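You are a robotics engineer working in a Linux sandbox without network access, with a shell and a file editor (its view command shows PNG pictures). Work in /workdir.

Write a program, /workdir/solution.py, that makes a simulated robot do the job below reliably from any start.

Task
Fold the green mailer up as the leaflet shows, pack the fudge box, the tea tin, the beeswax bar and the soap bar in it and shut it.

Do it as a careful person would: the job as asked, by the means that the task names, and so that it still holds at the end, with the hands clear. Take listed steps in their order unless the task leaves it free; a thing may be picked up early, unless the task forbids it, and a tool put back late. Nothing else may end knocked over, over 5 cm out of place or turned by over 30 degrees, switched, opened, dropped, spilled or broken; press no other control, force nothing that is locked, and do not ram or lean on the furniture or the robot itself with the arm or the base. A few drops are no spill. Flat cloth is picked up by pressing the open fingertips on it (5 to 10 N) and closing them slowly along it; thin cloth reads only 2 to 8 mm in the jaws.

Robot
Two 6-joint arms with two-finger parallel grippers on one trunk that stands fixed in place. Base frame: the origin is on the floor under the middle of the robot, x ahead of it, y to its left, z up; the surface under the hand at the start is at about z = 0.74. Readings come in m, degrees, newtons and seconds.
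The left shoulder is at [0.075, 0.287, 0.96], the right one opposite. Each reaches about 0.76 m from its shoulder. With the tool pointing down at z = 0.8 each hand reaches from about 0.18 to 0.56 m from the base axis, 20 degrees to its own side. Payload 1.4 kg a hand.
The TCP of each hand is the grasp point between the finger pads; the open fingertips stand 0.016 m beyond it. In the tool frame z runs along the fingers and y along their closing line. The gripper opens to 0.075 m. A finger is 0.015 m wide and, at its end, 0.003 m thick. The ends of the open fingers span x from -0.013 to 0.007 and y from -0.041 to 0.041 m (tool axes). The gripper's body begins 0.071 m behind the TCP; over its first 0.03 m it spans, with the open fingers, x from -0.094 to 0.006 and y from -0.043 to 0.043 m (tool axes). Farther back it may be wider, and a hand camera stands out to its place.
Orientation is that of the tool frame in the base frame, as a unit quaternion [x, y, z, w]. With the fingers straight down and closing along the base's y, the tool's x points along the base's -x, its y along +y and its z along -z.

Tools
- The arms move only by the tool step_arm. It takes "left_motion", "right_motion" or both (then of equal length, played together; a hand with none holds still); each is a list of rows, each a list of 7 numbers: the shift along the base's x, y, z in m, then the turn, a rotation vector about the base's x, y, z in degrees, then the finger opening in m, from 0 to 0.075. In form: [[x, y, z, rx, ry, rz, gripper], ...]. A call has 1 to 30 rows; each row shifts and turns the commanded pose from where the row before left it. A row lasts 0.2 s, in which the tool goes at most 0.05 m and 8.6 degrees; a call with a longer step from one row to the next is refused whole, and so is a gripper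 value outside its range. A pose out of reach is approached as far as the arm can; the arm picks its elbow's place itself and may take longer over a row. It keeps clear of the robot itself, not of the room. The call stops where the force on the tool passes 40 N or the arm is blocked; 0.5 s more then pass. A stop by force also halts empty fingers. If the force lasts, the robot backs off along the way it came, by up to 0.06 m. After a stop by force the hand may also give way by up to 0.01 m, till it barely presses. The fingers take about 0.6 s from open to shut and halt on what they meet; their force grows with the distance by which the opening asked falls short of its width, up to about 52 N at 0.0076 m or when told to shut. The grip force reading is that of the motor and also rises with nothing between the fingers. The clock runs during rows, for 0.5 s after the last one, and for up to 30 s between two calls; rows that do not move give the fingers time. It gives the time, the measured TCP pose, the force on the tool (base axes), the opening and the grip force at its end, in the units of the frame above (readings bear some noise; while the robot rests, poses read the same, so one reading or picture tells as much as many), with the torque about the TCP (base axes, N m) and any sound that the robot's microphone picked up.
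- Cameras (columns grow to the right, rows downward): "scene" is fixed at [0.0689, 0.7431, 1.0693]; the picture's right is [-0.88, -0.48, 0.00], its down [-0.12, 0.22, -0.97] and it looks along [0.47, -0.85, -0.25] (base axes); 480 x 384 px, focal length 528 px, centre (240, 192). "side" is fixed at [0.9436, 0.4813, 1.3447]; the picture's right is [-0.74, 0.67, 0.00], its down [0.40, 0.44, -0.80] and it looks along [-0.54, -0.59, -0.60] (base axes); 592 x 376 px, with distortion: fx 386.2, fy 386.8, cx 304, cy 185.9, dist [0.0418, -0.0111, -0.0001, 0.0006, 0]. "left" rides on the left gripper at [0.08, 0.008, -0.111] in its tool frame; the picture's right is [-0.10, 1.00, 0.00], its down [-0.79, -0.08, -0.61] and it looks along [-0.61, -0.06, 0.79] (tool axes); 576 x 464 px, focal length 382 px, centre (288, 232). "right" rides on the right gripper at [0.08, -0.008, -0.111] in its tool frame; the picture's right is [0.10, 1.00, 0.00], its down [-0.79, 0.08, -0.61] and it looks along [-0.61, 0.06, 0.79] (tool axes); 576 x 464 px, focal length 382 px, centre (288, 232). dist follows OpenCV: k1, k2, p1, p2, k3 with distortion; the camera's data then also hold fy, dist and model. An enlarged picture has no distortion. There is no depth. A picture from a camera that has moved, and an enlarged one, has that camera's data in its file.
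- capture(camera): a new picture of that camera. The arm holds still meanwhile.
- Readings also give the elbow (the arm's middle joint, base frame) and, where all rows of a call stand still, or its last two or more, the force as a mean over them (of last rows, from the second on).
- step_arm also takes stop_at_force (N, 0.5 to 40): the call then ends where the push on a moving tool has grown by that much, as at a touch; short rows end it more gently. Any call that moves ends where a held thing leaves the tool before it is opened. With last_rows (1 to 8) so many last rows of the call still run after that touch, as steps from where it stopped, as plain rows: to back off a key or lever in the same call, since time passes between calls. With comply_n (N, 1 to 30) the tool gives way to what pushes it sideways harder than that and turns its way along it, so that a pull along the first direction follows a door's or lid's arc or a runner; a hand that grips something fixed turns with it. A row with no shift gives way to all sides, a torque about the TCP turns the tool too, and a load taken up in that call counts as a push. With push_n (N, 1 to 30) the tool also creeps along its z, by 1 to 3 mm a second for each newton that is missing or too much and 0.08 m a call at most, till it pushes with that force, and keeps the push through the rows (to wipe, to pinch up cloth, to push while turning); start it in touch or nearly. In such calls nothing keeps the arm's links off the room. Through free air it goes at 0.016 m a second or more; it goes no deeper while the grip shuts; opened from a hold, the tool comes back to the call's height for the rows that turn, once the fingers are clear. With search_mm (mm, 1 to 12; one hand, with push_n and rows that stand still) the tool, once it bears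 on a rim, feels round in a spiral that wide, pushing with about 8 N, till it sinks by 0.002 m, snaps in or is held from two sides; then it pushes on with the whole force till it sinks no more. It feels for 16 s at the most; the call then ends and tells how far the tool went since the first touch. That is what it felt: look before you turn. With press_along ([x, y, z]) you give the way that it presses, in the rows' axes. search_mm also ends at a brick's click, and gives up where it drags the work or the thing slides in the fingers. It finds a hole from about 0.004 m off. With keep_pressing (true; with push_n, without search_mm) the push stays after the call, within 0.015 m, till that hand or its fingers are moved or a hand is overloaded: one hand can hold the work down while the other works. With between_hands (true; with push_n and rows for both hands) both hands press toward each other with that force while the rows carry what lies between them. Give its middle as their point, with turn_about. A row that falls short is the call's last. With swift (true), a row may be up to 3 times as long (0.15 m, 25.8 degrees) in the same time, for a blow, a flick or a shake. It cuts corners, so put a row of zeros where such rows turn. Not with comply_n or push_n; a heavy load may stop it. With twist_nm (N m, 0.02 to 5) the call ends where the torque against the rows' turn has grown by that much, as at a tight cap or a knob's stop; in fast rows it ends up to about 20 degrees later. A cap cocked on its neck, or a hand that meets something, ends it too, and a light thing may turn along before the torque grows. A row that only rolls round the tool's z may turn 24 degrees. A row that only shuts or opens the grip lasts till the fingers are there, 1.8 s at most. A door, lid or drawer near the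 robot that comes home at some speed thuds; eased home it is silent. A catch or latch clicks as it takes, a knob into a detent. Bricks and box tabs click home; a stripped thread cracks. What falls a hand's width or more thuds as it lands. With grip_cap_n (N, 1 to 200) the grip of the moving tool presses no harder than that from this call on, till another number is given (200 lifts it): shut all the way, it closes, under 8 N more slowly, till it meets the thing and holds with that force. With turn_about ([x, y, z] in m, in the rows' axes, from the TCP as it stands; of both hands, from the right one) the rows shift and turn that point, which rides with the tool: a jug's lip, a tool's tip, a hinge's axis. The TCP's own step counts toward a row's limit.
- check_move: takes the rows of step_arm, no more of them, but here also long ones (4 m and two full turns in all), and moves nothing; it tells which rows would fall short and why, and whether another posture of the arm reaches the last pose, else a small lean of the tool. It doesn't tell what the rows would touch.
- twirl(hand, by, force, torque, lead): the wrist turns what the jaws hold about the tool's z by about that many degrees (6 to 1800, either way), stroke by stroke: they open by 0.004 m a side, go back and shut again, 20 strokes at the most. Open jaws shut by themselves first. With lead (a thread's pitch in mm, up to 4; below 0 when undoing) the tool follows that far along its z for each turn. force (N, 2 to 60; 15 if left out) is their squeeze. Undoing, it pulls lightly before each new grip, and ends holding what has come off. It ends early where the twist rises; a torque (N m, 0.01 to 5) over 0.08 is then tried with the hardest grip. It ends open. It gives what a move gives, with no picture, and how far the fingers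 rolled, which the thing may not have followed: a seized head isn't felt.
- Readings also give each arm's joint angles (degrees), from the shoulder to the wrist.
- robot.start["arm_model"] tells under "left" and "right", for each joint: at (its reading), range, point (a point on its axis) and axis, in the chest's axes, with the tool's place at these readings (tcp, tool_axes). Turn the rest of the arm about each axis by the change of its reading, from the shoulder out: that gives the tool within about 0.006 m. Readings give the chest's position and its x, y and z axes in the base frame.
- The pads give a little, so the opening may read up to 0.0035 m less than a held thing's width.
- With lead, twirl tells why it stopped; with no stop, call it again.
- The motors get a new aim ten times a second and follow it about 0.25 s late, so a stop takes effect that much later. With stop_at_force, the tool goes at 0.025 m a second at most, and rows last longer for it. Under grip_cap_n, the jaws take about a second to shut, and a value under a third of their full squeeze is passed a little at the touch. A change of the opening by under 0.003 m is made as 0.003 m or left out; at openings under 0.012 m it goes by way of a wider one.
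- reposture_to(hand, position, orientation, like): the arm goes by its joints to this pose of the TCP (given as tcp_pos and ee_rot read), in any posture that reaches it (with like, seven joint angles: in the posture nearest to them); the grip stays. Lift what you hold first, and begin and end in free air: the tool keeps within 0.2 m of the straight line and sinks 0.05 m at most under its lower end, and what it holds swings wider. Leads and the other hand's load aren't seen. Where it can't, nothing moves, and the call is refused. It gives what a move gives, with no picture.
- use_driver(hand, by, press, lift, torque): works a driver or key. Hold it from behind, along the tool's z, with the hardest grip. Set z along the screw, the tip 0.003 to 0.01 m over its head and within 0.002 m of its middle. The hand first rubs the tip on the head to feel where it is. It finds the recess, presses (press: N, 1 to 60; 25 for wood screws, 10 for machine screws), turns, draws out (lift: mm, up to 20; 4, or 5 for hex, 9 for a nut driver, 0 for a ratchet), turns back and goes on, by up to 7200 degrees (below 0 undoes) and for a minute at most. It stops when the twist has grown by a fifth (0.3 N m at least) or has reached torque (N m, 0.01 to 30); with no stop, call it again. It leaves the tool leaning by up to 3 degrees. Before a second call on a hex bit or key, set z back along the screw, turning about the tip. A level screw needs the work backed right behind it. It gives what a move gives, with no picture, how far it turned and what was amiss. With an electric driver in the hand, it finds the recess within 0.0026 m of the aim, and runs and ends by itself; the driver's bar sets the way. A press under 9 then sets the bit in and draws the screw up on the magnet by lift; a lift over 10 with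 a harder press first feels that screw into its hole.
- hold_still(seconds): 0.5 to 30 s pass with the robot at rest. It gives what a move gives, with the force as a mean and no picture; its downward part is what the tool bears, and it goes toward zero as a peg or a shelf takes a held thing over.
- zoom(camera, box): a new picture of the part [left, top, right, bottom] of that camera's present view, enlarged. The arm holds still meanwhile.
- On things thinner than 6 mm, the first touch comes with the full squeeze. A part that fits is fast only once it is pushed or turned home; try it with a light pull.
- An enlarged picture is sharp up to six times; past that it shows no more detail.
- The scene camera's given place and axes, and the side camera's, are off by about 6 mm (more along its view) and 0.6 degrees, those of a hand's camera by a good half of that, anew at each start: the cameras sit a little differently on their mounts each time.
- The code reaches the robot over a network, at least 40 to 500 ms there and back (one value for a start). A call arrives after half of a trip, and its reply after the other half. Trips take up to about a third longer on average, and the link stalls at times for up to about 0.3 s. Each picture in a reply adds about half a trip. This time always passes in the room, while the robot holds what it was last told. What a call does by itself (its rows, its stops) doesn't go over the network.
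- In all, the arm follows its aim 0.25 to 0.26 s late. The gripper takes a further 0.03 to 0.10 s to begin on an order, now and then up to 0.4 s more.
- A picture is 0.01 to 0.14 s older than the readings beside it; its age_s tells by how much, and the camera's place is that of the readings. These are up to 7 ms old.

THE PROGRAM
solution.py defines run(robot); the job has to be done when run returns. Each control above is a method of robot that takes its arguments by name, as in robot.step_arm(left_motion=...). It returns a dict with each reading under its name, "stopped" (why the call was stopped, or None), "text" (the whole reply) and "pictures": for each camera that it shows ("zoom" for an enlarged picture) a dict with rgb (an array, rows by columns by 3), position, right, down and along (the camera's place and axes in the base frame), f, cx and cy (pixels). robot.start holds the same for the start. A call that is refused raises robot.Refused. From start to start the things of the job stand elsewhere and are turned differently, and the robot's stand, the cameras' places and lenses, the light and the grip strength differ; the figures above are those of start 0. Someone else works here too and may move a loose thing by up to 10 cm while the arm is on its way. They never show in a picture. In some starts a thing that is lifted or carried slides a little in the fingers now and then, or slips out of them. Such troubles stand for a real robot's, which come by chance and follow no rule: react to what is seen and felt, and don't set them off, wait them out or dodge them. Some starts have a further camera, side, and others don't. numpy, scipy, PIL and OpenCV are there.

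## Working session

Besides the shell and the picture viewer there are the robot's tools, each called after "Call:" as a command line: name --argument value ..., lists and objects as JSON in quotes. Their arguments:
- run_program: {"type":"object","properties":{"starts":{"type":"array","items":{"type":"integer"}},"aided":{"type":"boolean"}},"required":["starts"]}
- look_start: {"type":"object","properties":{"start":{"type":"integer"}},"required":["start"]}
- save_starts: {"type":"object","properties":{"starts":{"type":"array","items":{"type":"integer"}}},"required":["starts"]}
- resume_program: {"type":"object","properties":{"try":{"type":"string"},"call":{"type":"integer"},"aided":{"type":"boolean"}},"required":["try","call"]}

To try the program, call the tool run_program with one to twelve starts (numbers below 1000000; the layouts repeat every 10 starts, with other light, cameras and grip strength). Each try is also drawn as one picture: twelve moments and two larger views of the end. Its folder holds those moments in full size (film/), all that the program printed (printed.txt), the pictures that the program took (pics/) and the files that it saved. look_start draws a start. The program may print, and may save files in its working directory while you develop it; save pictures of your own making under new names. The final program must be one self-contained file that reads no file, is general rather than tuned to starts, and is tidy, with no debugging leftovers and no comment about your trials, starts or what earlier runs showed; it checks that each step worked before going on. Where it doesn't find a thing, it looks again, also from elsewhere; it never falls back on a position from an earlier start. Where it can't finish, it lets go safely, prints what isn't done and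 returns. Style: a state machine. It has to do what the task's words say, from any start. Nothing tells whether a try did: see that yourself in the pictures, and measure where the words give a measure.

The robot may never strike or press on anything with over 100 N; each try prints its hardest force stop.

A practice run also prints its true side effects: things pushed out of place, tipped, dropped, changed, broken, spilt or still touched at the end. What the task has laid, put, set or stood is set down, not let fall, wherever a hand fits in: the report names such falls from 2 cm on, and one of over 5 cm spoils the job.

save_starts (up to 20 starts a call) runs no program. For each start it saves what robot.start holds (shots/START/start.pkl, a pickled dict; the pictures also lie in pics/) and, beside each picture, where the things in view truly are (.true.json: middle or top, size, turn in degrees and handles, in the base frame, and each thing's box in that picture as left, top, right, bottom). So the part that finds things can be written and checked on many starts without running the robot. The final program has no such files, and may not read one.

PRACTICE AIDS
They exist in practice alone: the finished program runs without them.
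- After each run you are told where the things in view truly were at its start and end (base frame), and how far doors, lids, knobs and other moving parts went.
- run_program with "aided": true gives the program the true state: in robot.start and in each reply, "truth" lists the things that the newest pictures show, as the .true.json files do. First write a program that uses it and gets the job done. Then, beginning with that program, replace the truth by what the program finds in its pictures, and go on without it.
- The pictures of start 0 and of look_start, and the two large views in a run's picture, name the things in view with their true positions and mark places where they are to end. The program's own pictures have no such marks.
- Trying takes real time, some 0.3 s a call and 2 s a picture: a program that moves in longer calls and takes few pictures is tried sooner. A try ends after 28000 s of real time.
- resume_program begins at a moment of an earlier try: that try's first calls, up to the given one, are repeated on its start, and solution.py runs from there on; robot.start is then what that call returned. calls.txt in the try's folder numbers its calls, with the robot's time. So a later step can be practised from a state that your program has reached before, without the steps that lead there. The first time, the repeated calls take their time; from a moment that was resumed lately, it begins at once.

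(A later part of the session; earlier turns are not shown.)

View /tmp/m.png

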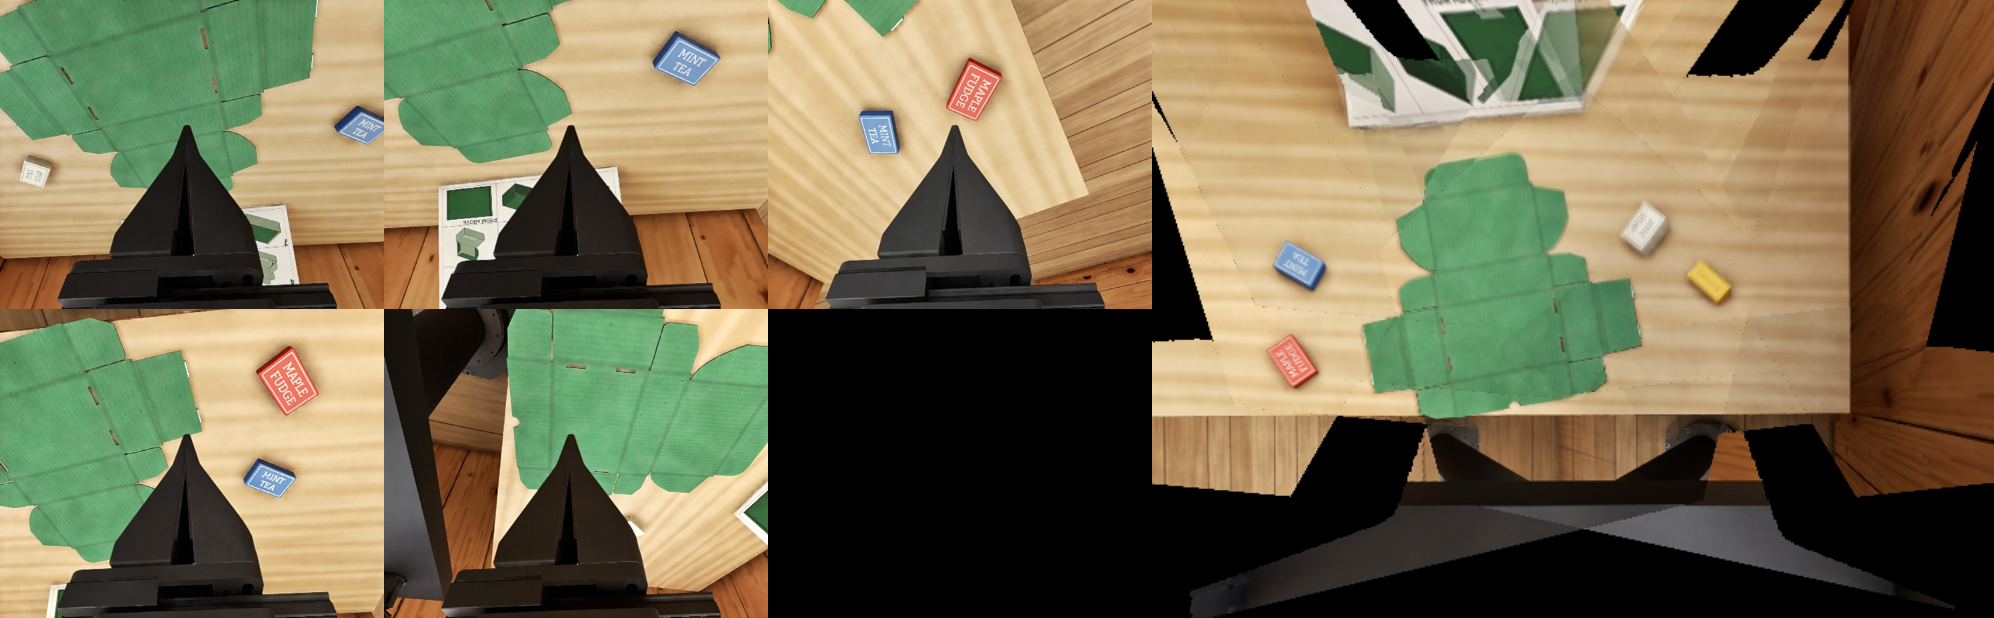

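```bash
cd /workdir/dev; wc -l *.py | tail -40; cat a_math.py b_arm.py c_mailer.py
```

```text
    98 a_math.py
   172 b_arm.py
   163 c_mailer.py
   180 d_vision.py
    30 e2.py
    29 e4.py
    14 e5.py
    16 e6.py
     3 e7.py
    30 e8.py
   158 e_rig.py
    86 f_calib.py
    96 g_place.py
   371 h_fold.py
    50 i_goods.py
   133 j_lid.py
     3 lib.py
   107 x_tmp.py
    81 z_dev.py
    84 zz_check.py
    30 zz_dry.py
     4 zzz_wrap.py
  1938 total
from functools import cached_property

import cv2
import numpy as np
from scipy.optimize import least_squares
from scipy.spatial import cKDTree
from scipy.spatial.transform import Rotation

# ---------------------------------------------------------------- geometry

X, Y, Z = np.eye(3)
MM = 0.001
CUBE = np.array([(x, y, z) for x in (-1, 1) for y in (-1, 1) for z in (-1, 1)])


def vec(*values):
    return np.array(values, float)


def unit(v):
    return v / np.linalg.norm(v)


def rot(v):
    """Rotation matrix of a rotation vector in radians."""
    return cv2.Rodrigues(np.asarray(v, float))[0]


def turn(axis, degrees):
    return rot(np.asarray(axis, float) * np.radians(degrees))


def rotvec(matrix):
    return Rotation.from_matrix(matrix).as_rotvec()


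def orthonormal(matrix):
    u, _, vt = np.linalg.svd(matrix)
    return u @ vt


def wrap(degrees):
    return (degrees + 180) % 360 - 180


def polar(degrees):
    return vec(np.cos(np.radians(degrees)), np.sin(np.radians(degrees)), 0)


def azimuth(v):
    return np.degrees(np.arctan2(v[1], v[0]))


def aim(heading, lean=0.0, bank=0.0):
    """Tool axes with the fingers' sloping edge toward `heading`.

    The fingers point down, then forward by `lean` and to the left by `bank` (degrees).
    """
    return turn(Z, heading) @ turn(X, bank) @ turn(Y, -lean) @ np.diag([-1.0, 1.0, -1.0])


class Frame:
    """A rigid placement: an origin and axes (the columns of a matrix)."""

    def __init__(self, origin=(0, 0, 0), axes=np.eye(3)):
        self.origin, self.axes = np.array(origin, float), axes

    def __matmul__(self, other):
        if isinstance(other, Frame):
            return Frame(self @ other.origin, self.axes @ other.axes)
        return np.asarray(other) @ self.axes.T + self.origin

    def inverse(self):
        return Frame(-self.origin @ self.axes, self.axes.T)

    def shifted(self, by):
        return Frame(self.origin + by, self.axes)

    def nudged(self, step):
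        """Shifted by step[:3] and turned about its origin by the rotation vector step[3:]."""
        return Frame(self.origin + step[:3], rot(step[3:]) @ self.axes)

    def minus(self, other):
        """The step that nudges `other` into this frame."""
        return np.r_[self.origin - other.origin, rotvec(self.axes @ other.axes.T)]

    def blend(self, other, share):
        return self.nudged(share * other.minus(self))

    @property
    def yaw(self):
        return azimuth(self.axes[:, 0])


def swing(point, axis, degrees):
    """The motion that turns about a line."""
    axes = turn(axis, degrees)
    return Frame(point - axes @ point, axes)


# ---------------------------------------------------------------- the arms

SIDE = {"left": 1, "right": -1}
JOINTS = [0, 1, 3, 4, 5, 6]
TIP = Frame((0, 0, 0.016))
WRIST = vec(-0.044, 0, -0.182)
OPEN, SHUT = 0.075, 0.0
STIFFNESS = vec(80, 80, 80, 10, 10, 10)           # N m per radian, joint by joint
DRAG = np.radians([0.2, 0.8, 0.55, 0.33, 0.38, 0.48])  # how far a joint trails its command
FLEX = np.radians([0.06, 0.05, 0.1, 0.66, 0.6, 0.6])    # radians per N m, unseen by the readings
LINK_MASS = (1.2, 0.9, 0.6, 0.8)

# The arm's error terms and their spreads: joint zeros, sag, backlash, base and camera mount.
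ZERO, SAG, LASH, BASE, MOUNT = (slice(6 * k, 6 * k + 6) for k in range(5))
ERROR_SPREAD = np.r_[np.radians([0.7, 0.7, 0.7, 3, 3, 3]), np.radians([0.01, 0.06, 0.1, 0.4, 0.3, 0.01]),
                     np.radians([0.1] * 6), [0.015] * 3, np.radians([0.8] * 3),
                     [0.003] * 3, np.radians([0.4] * 3)]


def finger_hulls(gap):
    """Convex pieces of the fingers and their rail, in the fingertip frame."""
    sections = [(0.0, -0.006, 0.003), (-0.018, -0.022, 0.007), (-0.046, -0.05, 0.014),
                (-0.066, -0.094, 0.023), (-0.088, -0.094, 0.023)]
    hulls = [[(x, side * (gap / 2 + y), z) for z, back, thick in pair for x in (0.006, back) for y in (0, thick)]
             for side in (1, -1) for pair in zip(sections, sections[1:])]
    hulls.append([(x, y, z) for x in (0.008, -0.096) for y in (-0.05, 0.05) for z in (-0.074, -0.106)])
    return np.array(hulls)


class Arm:
    """One arm: its kinematics as read, and the errors that lie between reading and truth."""

    def __init__(self, name, start):
        model, chest = start["arm_model"][name], vec(*start["chest position"])
        self.name, self.side = name, SIDE[name]
        self.at = np.radians(model["at"])[JOINTS]
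        self.range = np.radians(model["range"])[JOINTS]
        self.points = np.array(model["point"])[JOINTS] + chest
        self.axes = np.array([unit(a) for a in np.array(model["axis"])[JOINTS]])
        self.rest = Frame(model["tcp"] + chest, orthonormal(np.array(model["tool_axes"]).T)) @ TIP
        self.error = np.zeros(30)
        self.read(start)
        self.mount = self.reading.inverse() @ camera_frame(start["pictures"][name])
        self.lose_track()
        self.sense, self.trim, self.drag = np.zeros(6), np.zeros(6), DRAG.copy()
        self.doubt = np.tile(np.diag(np.radians([0.4, 0.2]) ** 2), (6, 1, 1))
        self.grip = self.gap

    def lose_track(self):
        """Take the readings for the command, which is not known exactly."""
        self.sent, self.command, self.wanted = self.reading, self.q.copy(), self.q.copy()
        self.load, self.lost = np.zeros(6), True

    def read(self, reply):
        name = self.name
        self.reading = Frame(reply[name + "_tcp_pos"], Rotation.from_quat(reply[name + "_ee_rot"]).as_matrix()) @ TIP
        self.q = self.solve(self.reading, np.radians(reply[name + "_joint angles"])[JOINTS])[0]
        self.gap = reply[name + "_finger_gap"]

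    def chain(self, q):
        """The fingertip frame, and each joint's point and axis, at joint angles q."""
        axes, shift = np.eye(3), np.zeros(3)
        points, lines = np.empty((6, 3)), np.empty((6, 3))
        for j, (line, point, angle) in enumerate(zip(self.axes, self.points, q - self.at)):
            points[j], lines[j] = axes @ point + shift, axes @ line
            axes = axes @ rot(line * angle)
            shift = points[j] - axes @ point
        return Frame(shift, axes) @ self.rest, points, lines

    def jacobian(self, q):
        tip, points, lines = self.chain(q)
        return tip, np.vstack([np.cross(lines, tip.origin - points).T, lines.T])

    def solve(self, goal, q, offset=0.0):
        """Joint angles for a fingertip frame, and by how much they miss it (m); at a joint's end the turn gives way."""
        weight, (low, high) = vec(1, 1, 1, 0.05, 0.05, 0.05), self.range.T + offset + [[0.01], [-0.01]]
        for _ in range(40):
            tip, jacobian = self.jacobian(q)
            miss, jacobian = goal.minus(tip) * weight, jacobian * weight[:, None]
            slope = miss @ jacobian
            jacobian = jacobian * ~((q <= low) & (slope < 0) | (q >= high) & (slope > 0))
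            step = np.linalg.solve(jacobian.T @ jacobian + 1e-6 * np.eye(6), miss @ jacobian)
            if np.abs(step).max() < 2e-5:
                break
            q = np.clip(q + step * min(1, 0.4 / np.abs(step).max()), low, high)
        return q, np.linalg.norm(miss)

    def gravity(self, q):
        tip, points, lines = self.chain(q)
        centres = [points[1:3].mean(0), points[2:4].mean(0), points[4], tip @ vec(-0.044, 0, -0.116)]
        weights = 9.8 * np.array(LINK_MASS)[:, None] * (np.arange(6) <= np.array([[1], [2], [3], [5]]))
        arms = np.array(centres)[:, None] - points
        return (weights * (arms[..., 0] * lines[:, 1] - arms[..., 1] * lines[:, 0])).sum(0)

    def footing(self, error):
        axes = rot(error[BASE][3:])
        return Frame(self.points[0] - axes @ self.points[0] + error[BASE][:3], axes)

    def true_tip(self, q, lag, error, torque=None):
        torque = self.gravity(q) if torque is None else torque
        bent = q + error[ZERO] + error[SAG] * torque + error[LASH] * np.tanh(lag / 0.002)
        return self.footing(error) @ self.chain(bent)[0]

    def true_mount(self, error):
        return self.mount.nudged(error[MOUNT])

    @property
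    def tip(self):
        """Where the fingertips truly are."""
        return self.true_tip(self.q - self.flex(self.q, self.load), self.command - self.q, self.error)

    @property
    def goal(self):
        """Where the fingertips are meant to be."""
        return self.true_tip(self.wanted - self.flex(self.wanted, self.load), np.zeros(6), self.error)

    @property
    def push(self):
        """The force that the fingertips exert, judged by how far the joints stay behind."""
        levers = self.jacobian(self.q)[1][:3].T / STIFFNESS[:, None]
        return self.load[:3] + np.linalg.lstsq(levers, self.wanted - self.q, rcond=None)[0]

    def hulls(self):
        """Convex pieces that hold the whole arm."""
        tip, (_, shoulder, elbow, knuckle, motor, _) = self.tip, self.chain(self.q)[1]
        wrist, palm, eye = tip @ np.array([WRIST, (-0.044, 0, -0.125), self.mount.origin])
        limbs = [(shoulder, elbow, 0.06), (elbow, knuckle, 0.06), (knuckle, wrist, 0.04), (wrist, palm, 0.032),
                 (wrist, wrist + 0.07 * unit(motor - wrist), 0.034), (palm, eye, 0.007), (eye, eye, 0.025)]
        return [*(tip @ finger_hulls(self.gap)), *(np.r_[a + r * CUBE, b + r * CUBE] for a, b, r in limbs)]

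    def flex(self, q, load):
        """How far the links bend back behind the joints' readings under a load."""
        return FLEX * (load @ self.jacobian(q)[1]) if load.any() else 0

    def angles_for(self, goal, near=None, load=np.zeros(6)):
        """The joint readings that put the fingertips truly at `goal`, and the miss (m)."""
        near = self.wanted if near is None else near
        offset = self.error[ZERO] + self.error[SAG] * self.gravity(near)
        q, miss = self.solve(self.footing(self.error).inverse() @ goal, near + offset, offset)
        return q - self.error[ZERO] - self.error[SAG] * self.gravity(q - offset) + self.flex(q, load), miss

    def learn(self):
        """In free air: revise each joint's offset and drag from where it has come to rest."""
        short = self.wanted - self.q
        for j, sense in enumerate(self.sense):
            doubt, cause = self.doubt[j] + np.diag(np.radians([0.1, 0.05]) ** 2), vec(1, sense)
            gain = doubt @ cause / (cause @ doubt @ cause + np.radians(0.12) ** 2)
            self.doubt[j] = doubt - np.outer(gain, cause @ doubt)
            self.trim[j], self.drag[j] = (self.trim[j], self.drag[j]) + gain * np.clip(short[j], -0.015, 0.015)
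        self.drag = np.clip(self.drag, 0.3 * DRAG, 2 * DRAG)
        self.sense = np.where(np.abs(short) > 0.001, np.sign(short), self.sense)

    def outreach(self, frame):
        """The frame, tilted away from the shoulder as far as the arm needs to reach it in comfort."""
        axis = np.cross(unit((frame.origin - self.points[0]) * vec(1, 1, 0)), Z)
        tilted = [Frame(frame.origin, turn(axis, tilt) @ frame.axes) for tilt in range(0, 52, 3)]
        return max(tilted, key=lambda option: min(self.slack(option), 8))

    def posture(self, goal):
        """As angles_for, whatever the arm's present posture."""
        bearing = -self.side * azimuth(goal @ WRIST - self.points[0])
        seeds = [np.radians([bearing, 40, 80, 50, yaw, roll]) for yaw in (45, 90, 135) for roll in (-80, 0, 80)]
        return self.angles_for(goal, max(seeds, key=lambda q: np.trace(self.chain(q)[0].axes.T @ goal.axes)))

    def slack(self, goal):
        """The least distance of a joint from its end at `goal` (degrees); negative if out of reach."""
        q, miss = self.posture(goal)
        if miss > 0.0002:
            return -1000 * miss
        return np.degrees(min(np.abs(q[:, None] - self.range).min(), q[2] - np.radians(50)))


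# ---------------------------------------------------------------- the mailer
# Its frame: the origin under the middle of the floor, x to its right side, y toward the lid.

TABLE = 0.74
CARD = 2.9 * MM
FRONT_Y, BACK_Y, SIDE_X, EAR_X, WALL = -0.0665, 0.0665, 0.1083, 0.105, 0.0632
LID_Y, TUCK_Y, WING_X, INNER = 0.1297, 0.259, 0.0972, 0.0607
CREASE_STIFFNESS = {"front": 1.0, "back": 1.0, "lid": 0.6, "tuck": 0.65, "ear": 0.27, "side": 0.65, "wing": 0.25}


def springback(angle):
    """Where a crease comes to rest after it was bent to `angle`."""
    return max(0.565 * (angle - 8), 0)


def resistance(kind, angle, most=0):
    """The moment that holds a crease at `angle` when it has been bent to `most` before."""
    return CREASE_STIFFNESS[kind] * np.radians(max(angle - springback(max(angle, most)), 0))


def mirrored(half):
    return half + [(-x, y) for x, y in half[::-1] if x]


def panel_table():
    """Each panel's name, parent, a point of its crease, the way it extends, and its outline (mm)."""
    panels = [
        ("floor", None, (0, 0), (0, 1), mirrored([(108.3, -66.5), (108.3, 66.5)])),
        ("front", "floor", (0, -66.5), (0, -1), mirrored(
            [(0, -118.5), (4, -119.3), (7.8, -121.7), (10.2, -125.3), (11, -129.5), (105.3, -129.5), (105.3, -66.5)])),
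        ("back", "floor", (0, 66.5), (0, 1), mirrored([(105.3, 66.5), (105.3, 129.7)])),
        ("lid", "back", (0, 129.7), (0, 1), mirrored([(97.2, 129.7), (97.2, 259.3)])),
        ("tuck", "lid", (0, 259.3), (0, 1), mirrored(
            [(92, 259.3), (92, 296), (90.5, 303.5), (86, 310), (79.5, 314.3), (72, 315.8)]))]
    ear = [(105.3, 69.5), (163.5, 69.5), (166.5, 72.5), (166.5, 112), (143, 124.5), (105.3, 126.8)]
    wing = [(97.2, 131.4), (104, 132.5), (112, 136.5), (120, 142.3), (128, 150.5), (135, 159.5),
            (150.3, 187), (150.3, 234), (97.2, 252.8)]
    for hand, s in SIDE.items():
        for name, parent, crease, outline in (
                ("front ear", "front", (105.3, -66.5), [(x, -y) for x, y in ear]),
                ("back ear", "back", (105.3, 66.5), ear),
                ("outer", "floor", (108.3, 0), [(108.3, -68), (171.4, -68), (171.4, 68), (108.3, 68)]),
                ("top", hand + " outer", (171.4, 0), [(171.4, -64.5), (177.8, -64.2), (177.8, 64.2), (171.4, 64.5)]),
                ("inner", hand + " top", (177.8, 0), [(177.8, -64.2), (238.5, -61), (238.5, 61), (177.8, 64.2)]),
                ("wing", "lid", (97.2, 129.7), wing)):
            panels.append((f"{hand} {name}", parent, (-s * crease[0], crease[1]), (-s, 0), [(-s * x, y) for x, y in outline]))
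    return panels


class Pattern:
    """The die-cut shape: which panel lies where, and points along all edges."""
    CELL, CORNER, SPACING = 0.25 * MM, vec(-0.26, -0.15), 2 * MM

    def __init__(self):
        table = panel_table()
        self.names = [row[0] for row in table]
        self.parent = [self.names.index(row[1]) if row[1] else -1 for row in table]
        self.crease = np.array([(x * MM, y * MM, CARD / 2) for _, _, (x, y), _, _ in table])
        self.axis = np.array([np.cross(vec(*row[3], 0), Z) for row in table])
        self.outlines = [np.array(row[4]) * MM for row in table]
        self.moves_with = np.eye(len(table), dtype=bool)
        for k, parent in enumerate(self.parent[1:], 1):
            self.moves_with[k] |= self.moves_with[parent]
        slots = [np.array([(99.3, 20.8), (104, 20.8), (104, 48.3), (99.3, 48.3)]) * [a * MM, b * MM]
                 for a in (1, -1) for b in (1, -1)]
        loops = [(k, loop, k) for k, loop in enumerate(self.outlines)] + [(0, loop, -1) for loop in slots]
        self.map = np.zeros((1920, 2080), np.uint8)
        for _, loop, fill in loops:
            corners = np.int32(np.round(((loop - self.CORNER) / self.CELL - 0.5) * 16))
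            cv2.fillPoly(self.map, [corners], fill + 1, shift=4)
        rows = []
        for k, loop, fill in loops:
            following = np.roll(loop, -1, 0)
            winding = np.sign(np.sum(loop[:, 0] * following[:, 1] - loop[:, 1] * following[:, 0]))
            for a, b in zip(loop, following):
                count = int(np.ceil(np.linalg.norm(b - a) / self.SPACING))
                out = unit(vec(b[1] - a[1], a[0] - b[0])) * (winding if fill >= 0 else -winding)
                rows += [(*(a + (b - a) * (i + 0.5) / count), *out, k) for i in range(count)]
        rows = np.array(rows)
        self.edge, self.outward, self.owner = rows[:, :2], rows[:, 2:4], rows[:, 4].astype(int)
        self.neighbour = self.panel_at(self.edge + 0.6 * MM * self.outward)
        self.tree = cKDTree(self.edge[::4])

    def distance(self, xy):
        """How far points lie beside the flat blank."""
        return np.where(self.panel_at(xy) < 0, self.tree.query(xy, distance_upper_bound=0.2)[0], 0)

    def panel_at(self, xy):
        """The panel's index at points of the flat blank, -1 beside it."""
        cell = np.clip((xy - self.CORNER) / self.CELL, 0, vec(2079, 1919)).astype(int)
        return self.map[cell[..., 1], cell[..., 0]].astype(int) - 1


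PATTERN = Pattern()


class Mailer:
    """The mailer's place and the angles of its creases (degrees; 90 is folded)."""

    def __init__(self, frame, angles=None):
        self.frame = frame
        self.angles = dict.fromkeys(PATTERN.names, 0.0) | (angles or {})

    def bent(self, angles):
        return Mailer(self.frame, self.angles | angles)

    def rocked(self, degrees):
        """With the floor tilted up about the back crease by that much."""
        hinge, axes = self.frame @ vec(0, BACK_Y, 0), turn(Z, self.frame.yaw)
        level = Frame(vec(*hinge[:2], TABLE) - axes @ vec(0, BACK_Y, 0), axes)
        return Mailer(level @ swing(vec(0, BACK_Y, CARD / 2), X, -degrees), self.angles)

    @property
    def tilt(self):
        return np.degrees(np.arcsin(self.frame.axes[2, 1]))

    def panels(self):
        """For each panel, the motion that takes its flat place to its place in the room."""
        frames = [self.frame]
        for k, name in enumerate(PATTERN.names[1:], 1):
            frames.append(frames[PATTERN.parent[k]] @ swing(PATTERN.crease[k], PATTERN.axis[k], self.angles[name]))
        return frames

    def panel(self, name):
        return self.panels()[PATTERN.names.index(name)]

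    def flap(self, name, angle=None):
        """A flap's frame, at its own angle or another: x along its crease, y out across it, z off its inner face.

        Flaps that mirror each other get frames that do, so some of these are left-handed.
        """
        k = PATTERN.names.index(name)
        out = np.cross(Z, PATTERN.axis[k])
        along = X if out[1] else -Y if "front" in name else Y
        lying = Frame(PATTERN.crease[k], np.c_[along, out, Z])
        return self.bent({} if angle is None else {name: angle}).panel(name) @ lying

    def corners(self):
        return np.concatenate([frame @ np.c_[outline, np.zeros(len(outline))]
                               for frame, outline in zip(self.panels(), PATTERN.outlines)])

    def visible_edges(self, eye):
        """Edge points of the faces seen from `eye`: places, outward directions, tangents and panels."""
        frames = self.panels()
        origins, axes = np.array([f.origin for f in frames]), np.array([f.axes for f in frames])
        eyes = np.einsum("kji,kj->ki", axes, eye - origins)
        facing = eyes[:, 2] > CARD / 2
        keep = (PATTERN.neighbour < 0) | (facing[PATTERN.neighbour] != facing[PATTERN.owner])
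        owner, outward = PATTERN.owner[keep], PATTERN.outward[keep]
        local = np.c_[PATTERN.edge[keep], CARD * facing[owner]]
        points = np.einsum("nij,nj->ni", axes[owner], local) + origins[owner]
        sight = points - eye
        seen = np.abs((sight * axes[owner, :, 2]).sum(1)) > 0.1 * np.linalg.norm(sight, axis=1)
        for k in range(len(frames)):
            rays = sight @ axes[k]
            share = (CARD / 2 - eyes[k, 2]) / np.where(np.abs(rays[:, 2]) < 1e-9, 1e-9, rays[:, 2])
            hit = PATTERN.panel_at(eyes[k, :2] + share[:, None] * rays[:, :2]) == k
            seen &= ~(hit & (share > 0) & (share < 0.998) & (owner != k))
        plane = axes[owner[seen], :, :2]
        return (points[seen], np.einsum("nij,nj->ni", plane, outward[seen]),
                np.einsum("nij,nj->ni", plane, outward[seen][:, ::-1] * [-1, 1]), owner[seen])
```

```bash
cd /workdir/dev; cat d_vision.py e_rig.py
```

```text
# ---------------------------------------------------------------- seeing

def camera_frame(picture):
    return Frame(picture["position"], orthonormal(np.c_[picture["right"], picture["down"], picture["along"]]))


class View:
    """A picture, the camera's place, and how well that place is known (m, radians)."""

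    def __init__(self, picture, frame, spread):
        self.rgb, self.f, self.centre = picture["rgb"], picture["f"], vec(picture["cx"], picture["cy"])
        self.frame, self.spread = frame, np.repeat(spread, 3)
        self.hidden = np.zeros(self.rgb.shape[:2], np.uint8)
        colours = self.rgb.astype(np.float32)
        self.green = cv2.GaussianBlur(colours[..., 1] - np.maximum(colours[..., 0], colours[..., 2]), (0, 0), 0.7)

    def project(self, points):
        local = self.frame.inverse() @ points
        return local[..., :2] / np.maximum(local[..., 2:], 0.005) * self.f + self.centre

    def on_plane(self, pixels, height):
        rays = np.c_[(np.atleast_2d(pixels) - self.centre) / self.f, np.ones(len(np.atleast_2d(pixels)))] @ self.frame.axes.T
        return self.frame.origin + rays * (height - self.frame.origin[2]) / np.minimum(rays[:, 2:], -1e-3)

    def sample(self, image, points):
        """The image's values at a grid of points in the room, and where they are in sight."""
        x, y = np.float32(np.moveaxis(self.project(points) - 0.5, -1, 0))
        seen = cv2.remap(1 - self.hidden, x, y, cv2.INTER_NEAREST) > 0
        return cv2.remap(image, x, y, cv2.INTER_LINEAR), seen

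    def hide(self, hulls, margin):
        mask = np.zeros_like(self.hidden)
        for hull in hulls:
            if ((self.frame.inverse() @ hull)[:, 2] > 0.005).any():
                cv2.fillConvexPoly(mask, cv2.convexHull(np.int32(np.clip(self.project(hull), -9999, 9999))), 1)
        self.hidden |= cv2.dilate(mask, cv2.getStructuringElement(cv2.MORPH_ELLIPSE, (2 * margin + 1,) * 2))

    @cached_property
    def green_edges(self):
        """Points where green ends, with the directions that lead out of it."""
        box = np.ones((7, 7), np.uint8)
        high, low = cv2.dilate(self.green, box), cv2.erode(self.green, box)
        excess = self.green - (high + np.minimum(low, 0)) / 2
        inside = np.uint8((excess > 0) & (high > 12) & (self.green > 3))
        rim = inside > cv2.erode(inside, cv2.getStructuringElement(cv2.MORPH_CROSS, (3, 3)))
        rim &= (low < 0.3 * high) & (self.hidden == 0)
        y, x = np.nonzero(rim[3:-3, 3:-3])
        y, x = y + 3, x + 3
        slope = np.c_[cv2.Sobel(self.green, cv2.CV_32F, 1, 0)[y, x], cv2.Sobel(self.green, cv2.CV_32F, 0, 1)[y, x]] / 8
        steep = np.linalg.norm(slope, axis=1) + 1e-6
        out = -slope / steep[:, None]
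        return np.c_[x, y] + 0.5 + out * np.clip(excess[y, x] / steep, -1, 1.2)[:, None], out


COARSE = (30, 20, 12, 8, 5, 3, 2, 1.5, 1, 1, 1)
FINE = COARSE[3:]


def edge_terms(view, mailer, scale):
    """Match a view's green edges with the mailer's: weights, misses and their slopes by each unknown."""
    pixels, normals = view.green_edges
    points, outward, tangent, owner = mailer.visible_edges(view.frame.origin)
    spots = view.project(points)
    along = view.project(points + 1e-4 * tangent) - spots
    length = np.linalg.norm(along, axis=1, keepdims=True) + 1e-12
    across = along[:, ::-1] * [-1, 1] / length
    across *= np.sign(((view.project(points + 1e-4 * outward) - spots) * across).sum(1))[:, None]
    stress = 2 * max(scale, 5)
    k = cKDTree(np.c_[spots, across * stress]).query(np.c_[pixels, normals * stress])[1]
    points, across, offset = points[k], across[k], pixels - spots[k]
    miss = (offset * across).sum(1)
    aside = np.maximum(np.abs((offset * along[k] / length[k]).sum(1)) - length[k, 0] * PATTERN.SPACING / 2e-4, 0)
    weight = ((normals * across).sum(1) > 0.7) / (1 + (miss ** 2 + aside ** 2) / (1.5 * scale) ** 2) ** 2
    local = view.frame.inverse() @ points
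    depth = np.maximum(local[:, 2:], 0.005)
    slope = np.c_[across / depth, -(across * local[:, :2]).sum(1, keepdims=True) / depth ** 2] @ view.frame.axes.T * view.f
    creases = [np.cross(f.axes @ axis, points - f @ crease)
               for f, axis, crease in zip(mailer.panels(), PATTERN.axis, PATTERN.crease)]
    by_angles = np.einsum("kni,ni->nk", np.array(creases), slope) * PATTERN.moves_with[owner[k]]
    by_mailer = np.c_[slope, np.cross(points - mailer.frame.origin, slope), by_angles]
    return weight, miss, by_mailer, -np.c_[slope, np.cross(points - view.frame.origin, slope)]


def fit(views, mailer, place=(1e-6,) * 6, creases=None, scales=FINE):
    """Adjust the mailer and the views' cameras, each within its spread, till the edges agree.

    Returns the mailer, the share of edges explained in each view, and the information matrix.
    """
    first, frames, names = mailer, [v.frame for v in views], PATTERN.names
    own = 6 + len(names)
    spread = np.r_[place, np.radians([(creases or {}).get(n, 1e-4) for n in names]), *[v.spread for v in views]]
    for scale in scales:
        information, shares = np.zeros((len(spread),) * 2), []
        pull = -np.r_[mailer.frame.minus(first.frame), np.radians([mailer.angles[n] - first.angles[n] for n in names]),
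                      *[v.frame.minus(f) for v, f in zip(views, frames)]] / spread ** 2
        for i, view in enumerate(views):
            weight, miss, by_mailer, by_camera = edge_terms(view, mailer, scale)
            shares.append(weight.sum() / max(len(weight), 100))
            columns = np.r_[:own, own + 6 * i:own + 6 * i + 6]
            slopes = np.c_[by_mailer, by_camera]
            weighted = slopes.T * weight / (8 * scale ** 2)
            information[np.ix_(columns, columns)] += weighted @ slopes
            pull[columns] += weighted @ miss
        step = spread * np.linalg.solve(information * spread * spread[:, None] + np.eye(len(spread)), pull * spread)
        mailer = Mailer(mailer.frame.nudged(step[:6]),
                        {n: mailer.angles[n] + d for n, d in zip(names, np.degrees(step[6:own]))})
        for view, nudge in zip(views, step[own:].reshape(-1, 6)):
            view.frame = view.frame.nudged(nudge)
    return mailer, shares, information


def refit(views, mailer, doubts=(), rocking=False):
    """Fit the mailer anew, trying several angles for the creases in doubt; also the share of edges explained."""
    frames = [view.frame for view in views]
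    place = (0.015, 0.015, 0.01, 0.1, 0.02, 0.1) if rocking else (0.015, 0.015, 0.0005, 0.003, 0.003, 0.1)
    creases = {name: 15 if name in doubts else 4 for name in PATTERN.names[1:]}

    def attempt(guess):
        for view, frame in zip(views, frames):
            view.frame = frame
        found, shares, _ = fit(views, guess, place, creases, COARSE)
        return found, np.mean(shares)

    guesses = [mailer.rocked(0), mailer.rocked(mailer.angles["back"])] if rocking else [mailer]
    best = max(map(attempt, guesses), key=lambda result: result[1])
    for name in doubts:
        others = [attempt(best[0].bent({name: mailer.angles[name] + step})) for step in (-50, -25, 25)]
        best = max(best, *others, key=lambda result: result[1])
    return attempt(best[0])


def table_grid(cell):
    """Points of the table's plane in front of the robot; rows run along y."""
    x, y = np.meshgrid(np.arange(-0.1, 1.0, cell), np.arange(-0.75, 0.75, cell))
    return np.stack([x, y, np.full_like(x, TABLE + CARD)], -1)


def search_blank(views):
    """The flat blank's rough place, and the share of it that the views bear out."""
    cell = 0.005
    grid = table_grid(cell)
    votes, counts = np.zeros(grid.shape[:2], np.float32), 1e-6
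    for view in views:
        colours = view.rgb.astype(np.float32)
        wood = colours[..., 0] - colours[..., 2] > 0.15 * colours[..., 0] + 8
        vote, seen = view.sample(np.where(view.green > 10, 1, np.where(wood, -1, 0)).astype(np.float32), grid)
        votes, counts = votes + vote * seen, counts + np.abs(vote) * seen
    votes = np.float32(votes / np.maximum(counts, 1))
    offsets = np.stack(np.meshgrid(*[np.arange(-70, 71) * cell] * 2), -1)
    best = (-np.inf, None)
    for yaw in range(-180, 180, 3):
        shape = np.float32(PATTERN.panel_at(offsets @ turn(Z, yaw)[:2, :2]) >= 0)
        _, score, _, (column, row) = cv2.minMaxLoc(cv2.filter2D(votes, -1, shape / shape.sum(), borderType=cv2.BORDER_CONSTANT))
        if score > best[0]:
            best = (score, Frame((*grid[row, column, :2], TABLE), turn(Z, yaw)))
    return Mailer(best[1]), best[0]


def fingertip_marks(gap):
    return np.array([(0.0055, side * (gap / 2 + 0.0012), 0) for side in (1, -1)])


def find_fingertips(view, expected):
    """The pixels of the two fingertips' ends, or None where they do not stand out."""
    light, found = view.rgb.max(2).astype(np.float32), []
    for x, y in np.int32(expected):
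        patch = cv2.resize(light[y - 32:y + 40, x - 32:x + 32], None, fx=4, fy=4, interpolation=cv2.INTER_LINEAR)
        dark, bright = np.percentile(patch, 4), np.percentile(patch, 55)
        solid = cv2.morphologyEx(np.uint8(patch < (dark + bright) / 2), cv2.MORPH_OPEN, np.ones((9, 9), np.uint8))
        _, labels, stats, _ = cv2.connectedComponentsWithStats(solid)
        if bright < dark + 50 or len(stats) < 2:
            return None
        rows, columns = np.nonzero(labels == 1 + np.argmax(stats[1:, cv2.CC_STAT_AREA]))
        end = columns[rows < rows.min() + 12]
        if rows.min() < 4 or np.ptp(end) > 56:
            return None
        found.append((x - 32 + (end.mean() + 0.5) / 4, y - 32 + rows.min() / 4))
    return np.array(found)


# ---------------------------------------------------------------- the robot

JOINT_STEP = np.radians([5, 5, 6, 8, 8, 8])


class Trouble(Exception):
    """A step did not work."""


class Stop:
    """A point on a hand's way: the fingertips' frame, their opening, and the force they should exert."""

    def __init__(self, frame, grip=None, force=(0, 0, 0), torque=(0, 0, 0)):
        self.frame = Frame(frame.origin, frame.axes * [1, np.sign(np.linalg.det(frame.axes)), 1])
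        self.grip, self.load = grip, np.r_[force, torque].astype(float)


class Rig:
    """Moves the arms by their true fingertip frames, and takes pictures with corrected cameras."""

    def __init__(self, robot):
        self.robot = robot
        self.arms = {name: Arm(name, robot.start) for name in SIDE}
        self.left, self.right = self.arms.values()
        self.fixed = {name: {k: v for k, v in picture.items() if k != "rgb"} | {"size": picture["rgb"].shape[1::-1]}
                      for name, picture in robot.start["pictures"].items() if name not in SIDE}
        self.corrections = {name: np.zeros(6) for name in self.fixed}
        self.clicks = 0

    def other(self, arm):
        return self.right if arm is self.left else self.left

    def absorb(self, reply):
        self.clicks += sum(line.count("click") for line in reply["text"].splitlines() if line.startswith("heard"))
        for arm in self.arms.values():
            arm.read(reply)

    def row(self, arm):
        """The rows that take the arm's command to what is wanted now."""
        jacobian = arm.jacobian(arm.wanted)[1]
        command = arm.wanted + arm.trim + arm.drag * arm.sense + jacobian.T @ arm.load / STIFFNESS
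        arm.command = np.clip(command, arm.range[:, 0] + 0.005, arm.range[:, 1] - 0.005)
        frame = arm.chain(arm.command)[0]
        step = (frame @ TIP.inverse()).minus(arm.sent @ TIP.inverse())
        arm.sent = frame
        return np.r_[step[:3], np.degrees(step[3:]), arm.grip]

    def send(self, rows, **options):
        """Play rows (for each hand a list of equal length), splitting steps that are too long."""
        played = {name: [] for name in rows}
        for steps in zip(*rows.values()):
            parts = int(max(max(np.linalg.norm(s[:3]) / 0.048, np.linalg.norm(s[3:6]) / 8.4) for s in steps)) + 1
            for name, step in zip(rows, steps):
                played[name] += [[*map(float, step[:6] / parts), float(step[6])]] * parts
        for i in range(0, len(next(iter(played.values()))), 30):
            reply = self.robot.step_arm(**{name + "_motion": r[i:i + 30] for name, r in played.items()}, **options)
            self.absorb(reply)
            if reply["stopped"] or "out of reach" in reply["text"]:
                for name in rows:
                    self.arms[name].lose_track()
                raise Trouble(f"the arm stopped short: {reply['stopped'] or 'out of reach'}")

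    def move(self, ways, speed=0.15, rest=1, **options):
        """Take each arm through its stops; the arms pass their stops together. `speed` is in m/s."""
        ways = {arm: way if isinstance(way, list) else [way] for arm, way in ways.items()}
        plans = {arm: [] for arm in ways}
        lasts = {arm: Stop(arm.goal, arm.grip, *arm.load.reshape(2, 3)) for arm in ways}
        for stops in zip(*ways.values()):
            count = 1
            for last, stop in zip(lasts.values(), stops):
                step = stop.frame.minus(last.frame)
                length = max(np.linalg.norm(step[:3]), 0.2 * np.linalg.norm(step[3:]), 0.003 * np.linalg.norm(stop.load - last.load))
                length = max(length, abs(stop.grip - last.grip) / 2 if stop.grip and last.grip else 0)
                count = max(count, int(np.ceil(length / (0.2 * speed) - 0.05)))
            for arm, stop in zip(ways, stops):
                last, plan = lasts[arm], plans[arm]
                grip = last.grip if stop.grip is None else stop.grip
                for share in np.arange(1, count + 1) / count:
                    load = last.load + share * (stop.load - last.load)
                    q, miss = arm.angles_for(last.frame.blend(stop.frame, share), plan[-1][0] if plan else None, load)
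                    if miss > 0.012 and share == 1:
                        raise Trouble(f"the {arm.name} hand cannot reach {stop.frame.origin.round(3)}")
                    plan.append((q, last.grip + share * (grip - last.grip) if grip and last.grip else grip, load))
                lasts[arm] = Stop(stop.frame, grip, *stop.load.reshape(2, 3))
        self.play(plans, rest, **options)

    def travel(self, stops, rest=0):
        """Swing each arm to a stop through free air, joint by joint."""
        ends = {arm: arm.posture(stop.frame) for arm, stop in stops.items()}
        if any(miss > 0.008 for _, miss in ends.values()):
            raise Trouble("a hand cannot reach its place")
        count = 1 + int(max(np.abs((q - arm.wanted) / JOINT_STEP).max() for arm, (q, _) in ends.items()))
        self.play({arm: [(q, arm.grip if stops[arm].grip is None else stops[arm].grip, np.zeros(6))
                         for q in np.linspace(arm.wanted, end, count + 1)[1:]] for arm, (end, _) in ends.items()}, rest)

    def play(self, plans, rest, **options):
        """Run through each arm's joint angles, openings and loads, and stay for `rest` rows."""
        rows = {}
        for arm, plan in plans.items():
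            rows[arm.name] = []
            for q, arm.grip, arm.load in plan + plan[-1:] * rest:
                arm.sense = np.clip(arm.sense + (q - arm.wanted) / 0.004, -1, 1)
                arm.wanted = q
                rows[arm.name].append(self.row(arm))
        self.send(rows, **options)

    def resume(self, arm):
        """In free air: give the arm its place outright, so that later steps start from a known command."""
        arm.sent, arm.lost = arm.chain(arm.wanted)[0], False
        tcp = arm.sent @ TIP.inverse()
        self.absorb(self.robot.reposture_to(
            hand=arm.name, position=tcp.origin.tolist(), orientation=Rotation.from_matrix(tcp.axes).as_quat().tolist(),
            like=np.degrees(np.insert(arm.wanted, 2, 0)).tolist()))

    def settle(self, *arms, within=0.001):
        """In free air: correct the commands till the fingertips are where they are wanted."""
        for _ in range(4):
            rows = {}
            for arm in arms:
                miss = arm.tip.minus(arm.goal)
                if np.linalg.norm(miss[:3]) > within or np.linalg.norm(miss[3:]) > 15 * within:
                    arm.learn()
                    rows[arm.name] = [self.row(arm), self.row(arm)]
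            if not rows:
                return
            self.send(rows)

    def grip(self, arm, opening, **options):
        arm.grip = opening
        self.send({arm.name: [self.row(arm)] * 1}, **options)

    def look(self, arm):
        """A view from the arm's own camera; it notes the joints, for learning the arm's errors."""
        picture = self.robot.capture(camera=arm.name)["pictures"][arm.name]
        arm.q = arm.solve(camera_frame(picture) @ arm.mount.inverse(), arm.q)[0]
        view = View(picture, arm.tip @ arm.true_mount(arm.error), (0.0015, np.radians(0.3)))
        view.q, view.lag, view.gap = arm.q.copy(), arm.command - arm.q, arm.gap
        view.hide(arm.tip @ finger_hulls(arm.gap), 16)
        view.hide(self.other(arm).hulls(), 6)
        return view

    def watch(self, name, points=None):
        """A view from a fixed camera, enlarged to hold `points`."""
        camera = self.fixed[name]
        frame = camera_frame(camera).nudged(self.corrections[name])
        box = np.r_[0, 0, camera["size"]]
        if points is not None:
            local = frame.inverse() @ points
            pixels = local[:, :2] / np.maximum(local[:, 2:], 0.05) * camera["f"] + [camera["cx"], camera["cy"]]
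            low, high = np.maximum(pixels.min(0) - 8, 0), np.minimum(pixels.max(0) + 8, camera["size"])
            if (high - low > 20).all():
                box = np.r_[low, high]
        picture = self.robot.zoom(camera=name, box=[int(b) for b in box])["pictures"]["zoom"]
        view = View(picture, frame, (0.001, np.radians(0.1)))
        view.hide(self.left.hulls() + self.right.hulls(), 6)
        return view
```

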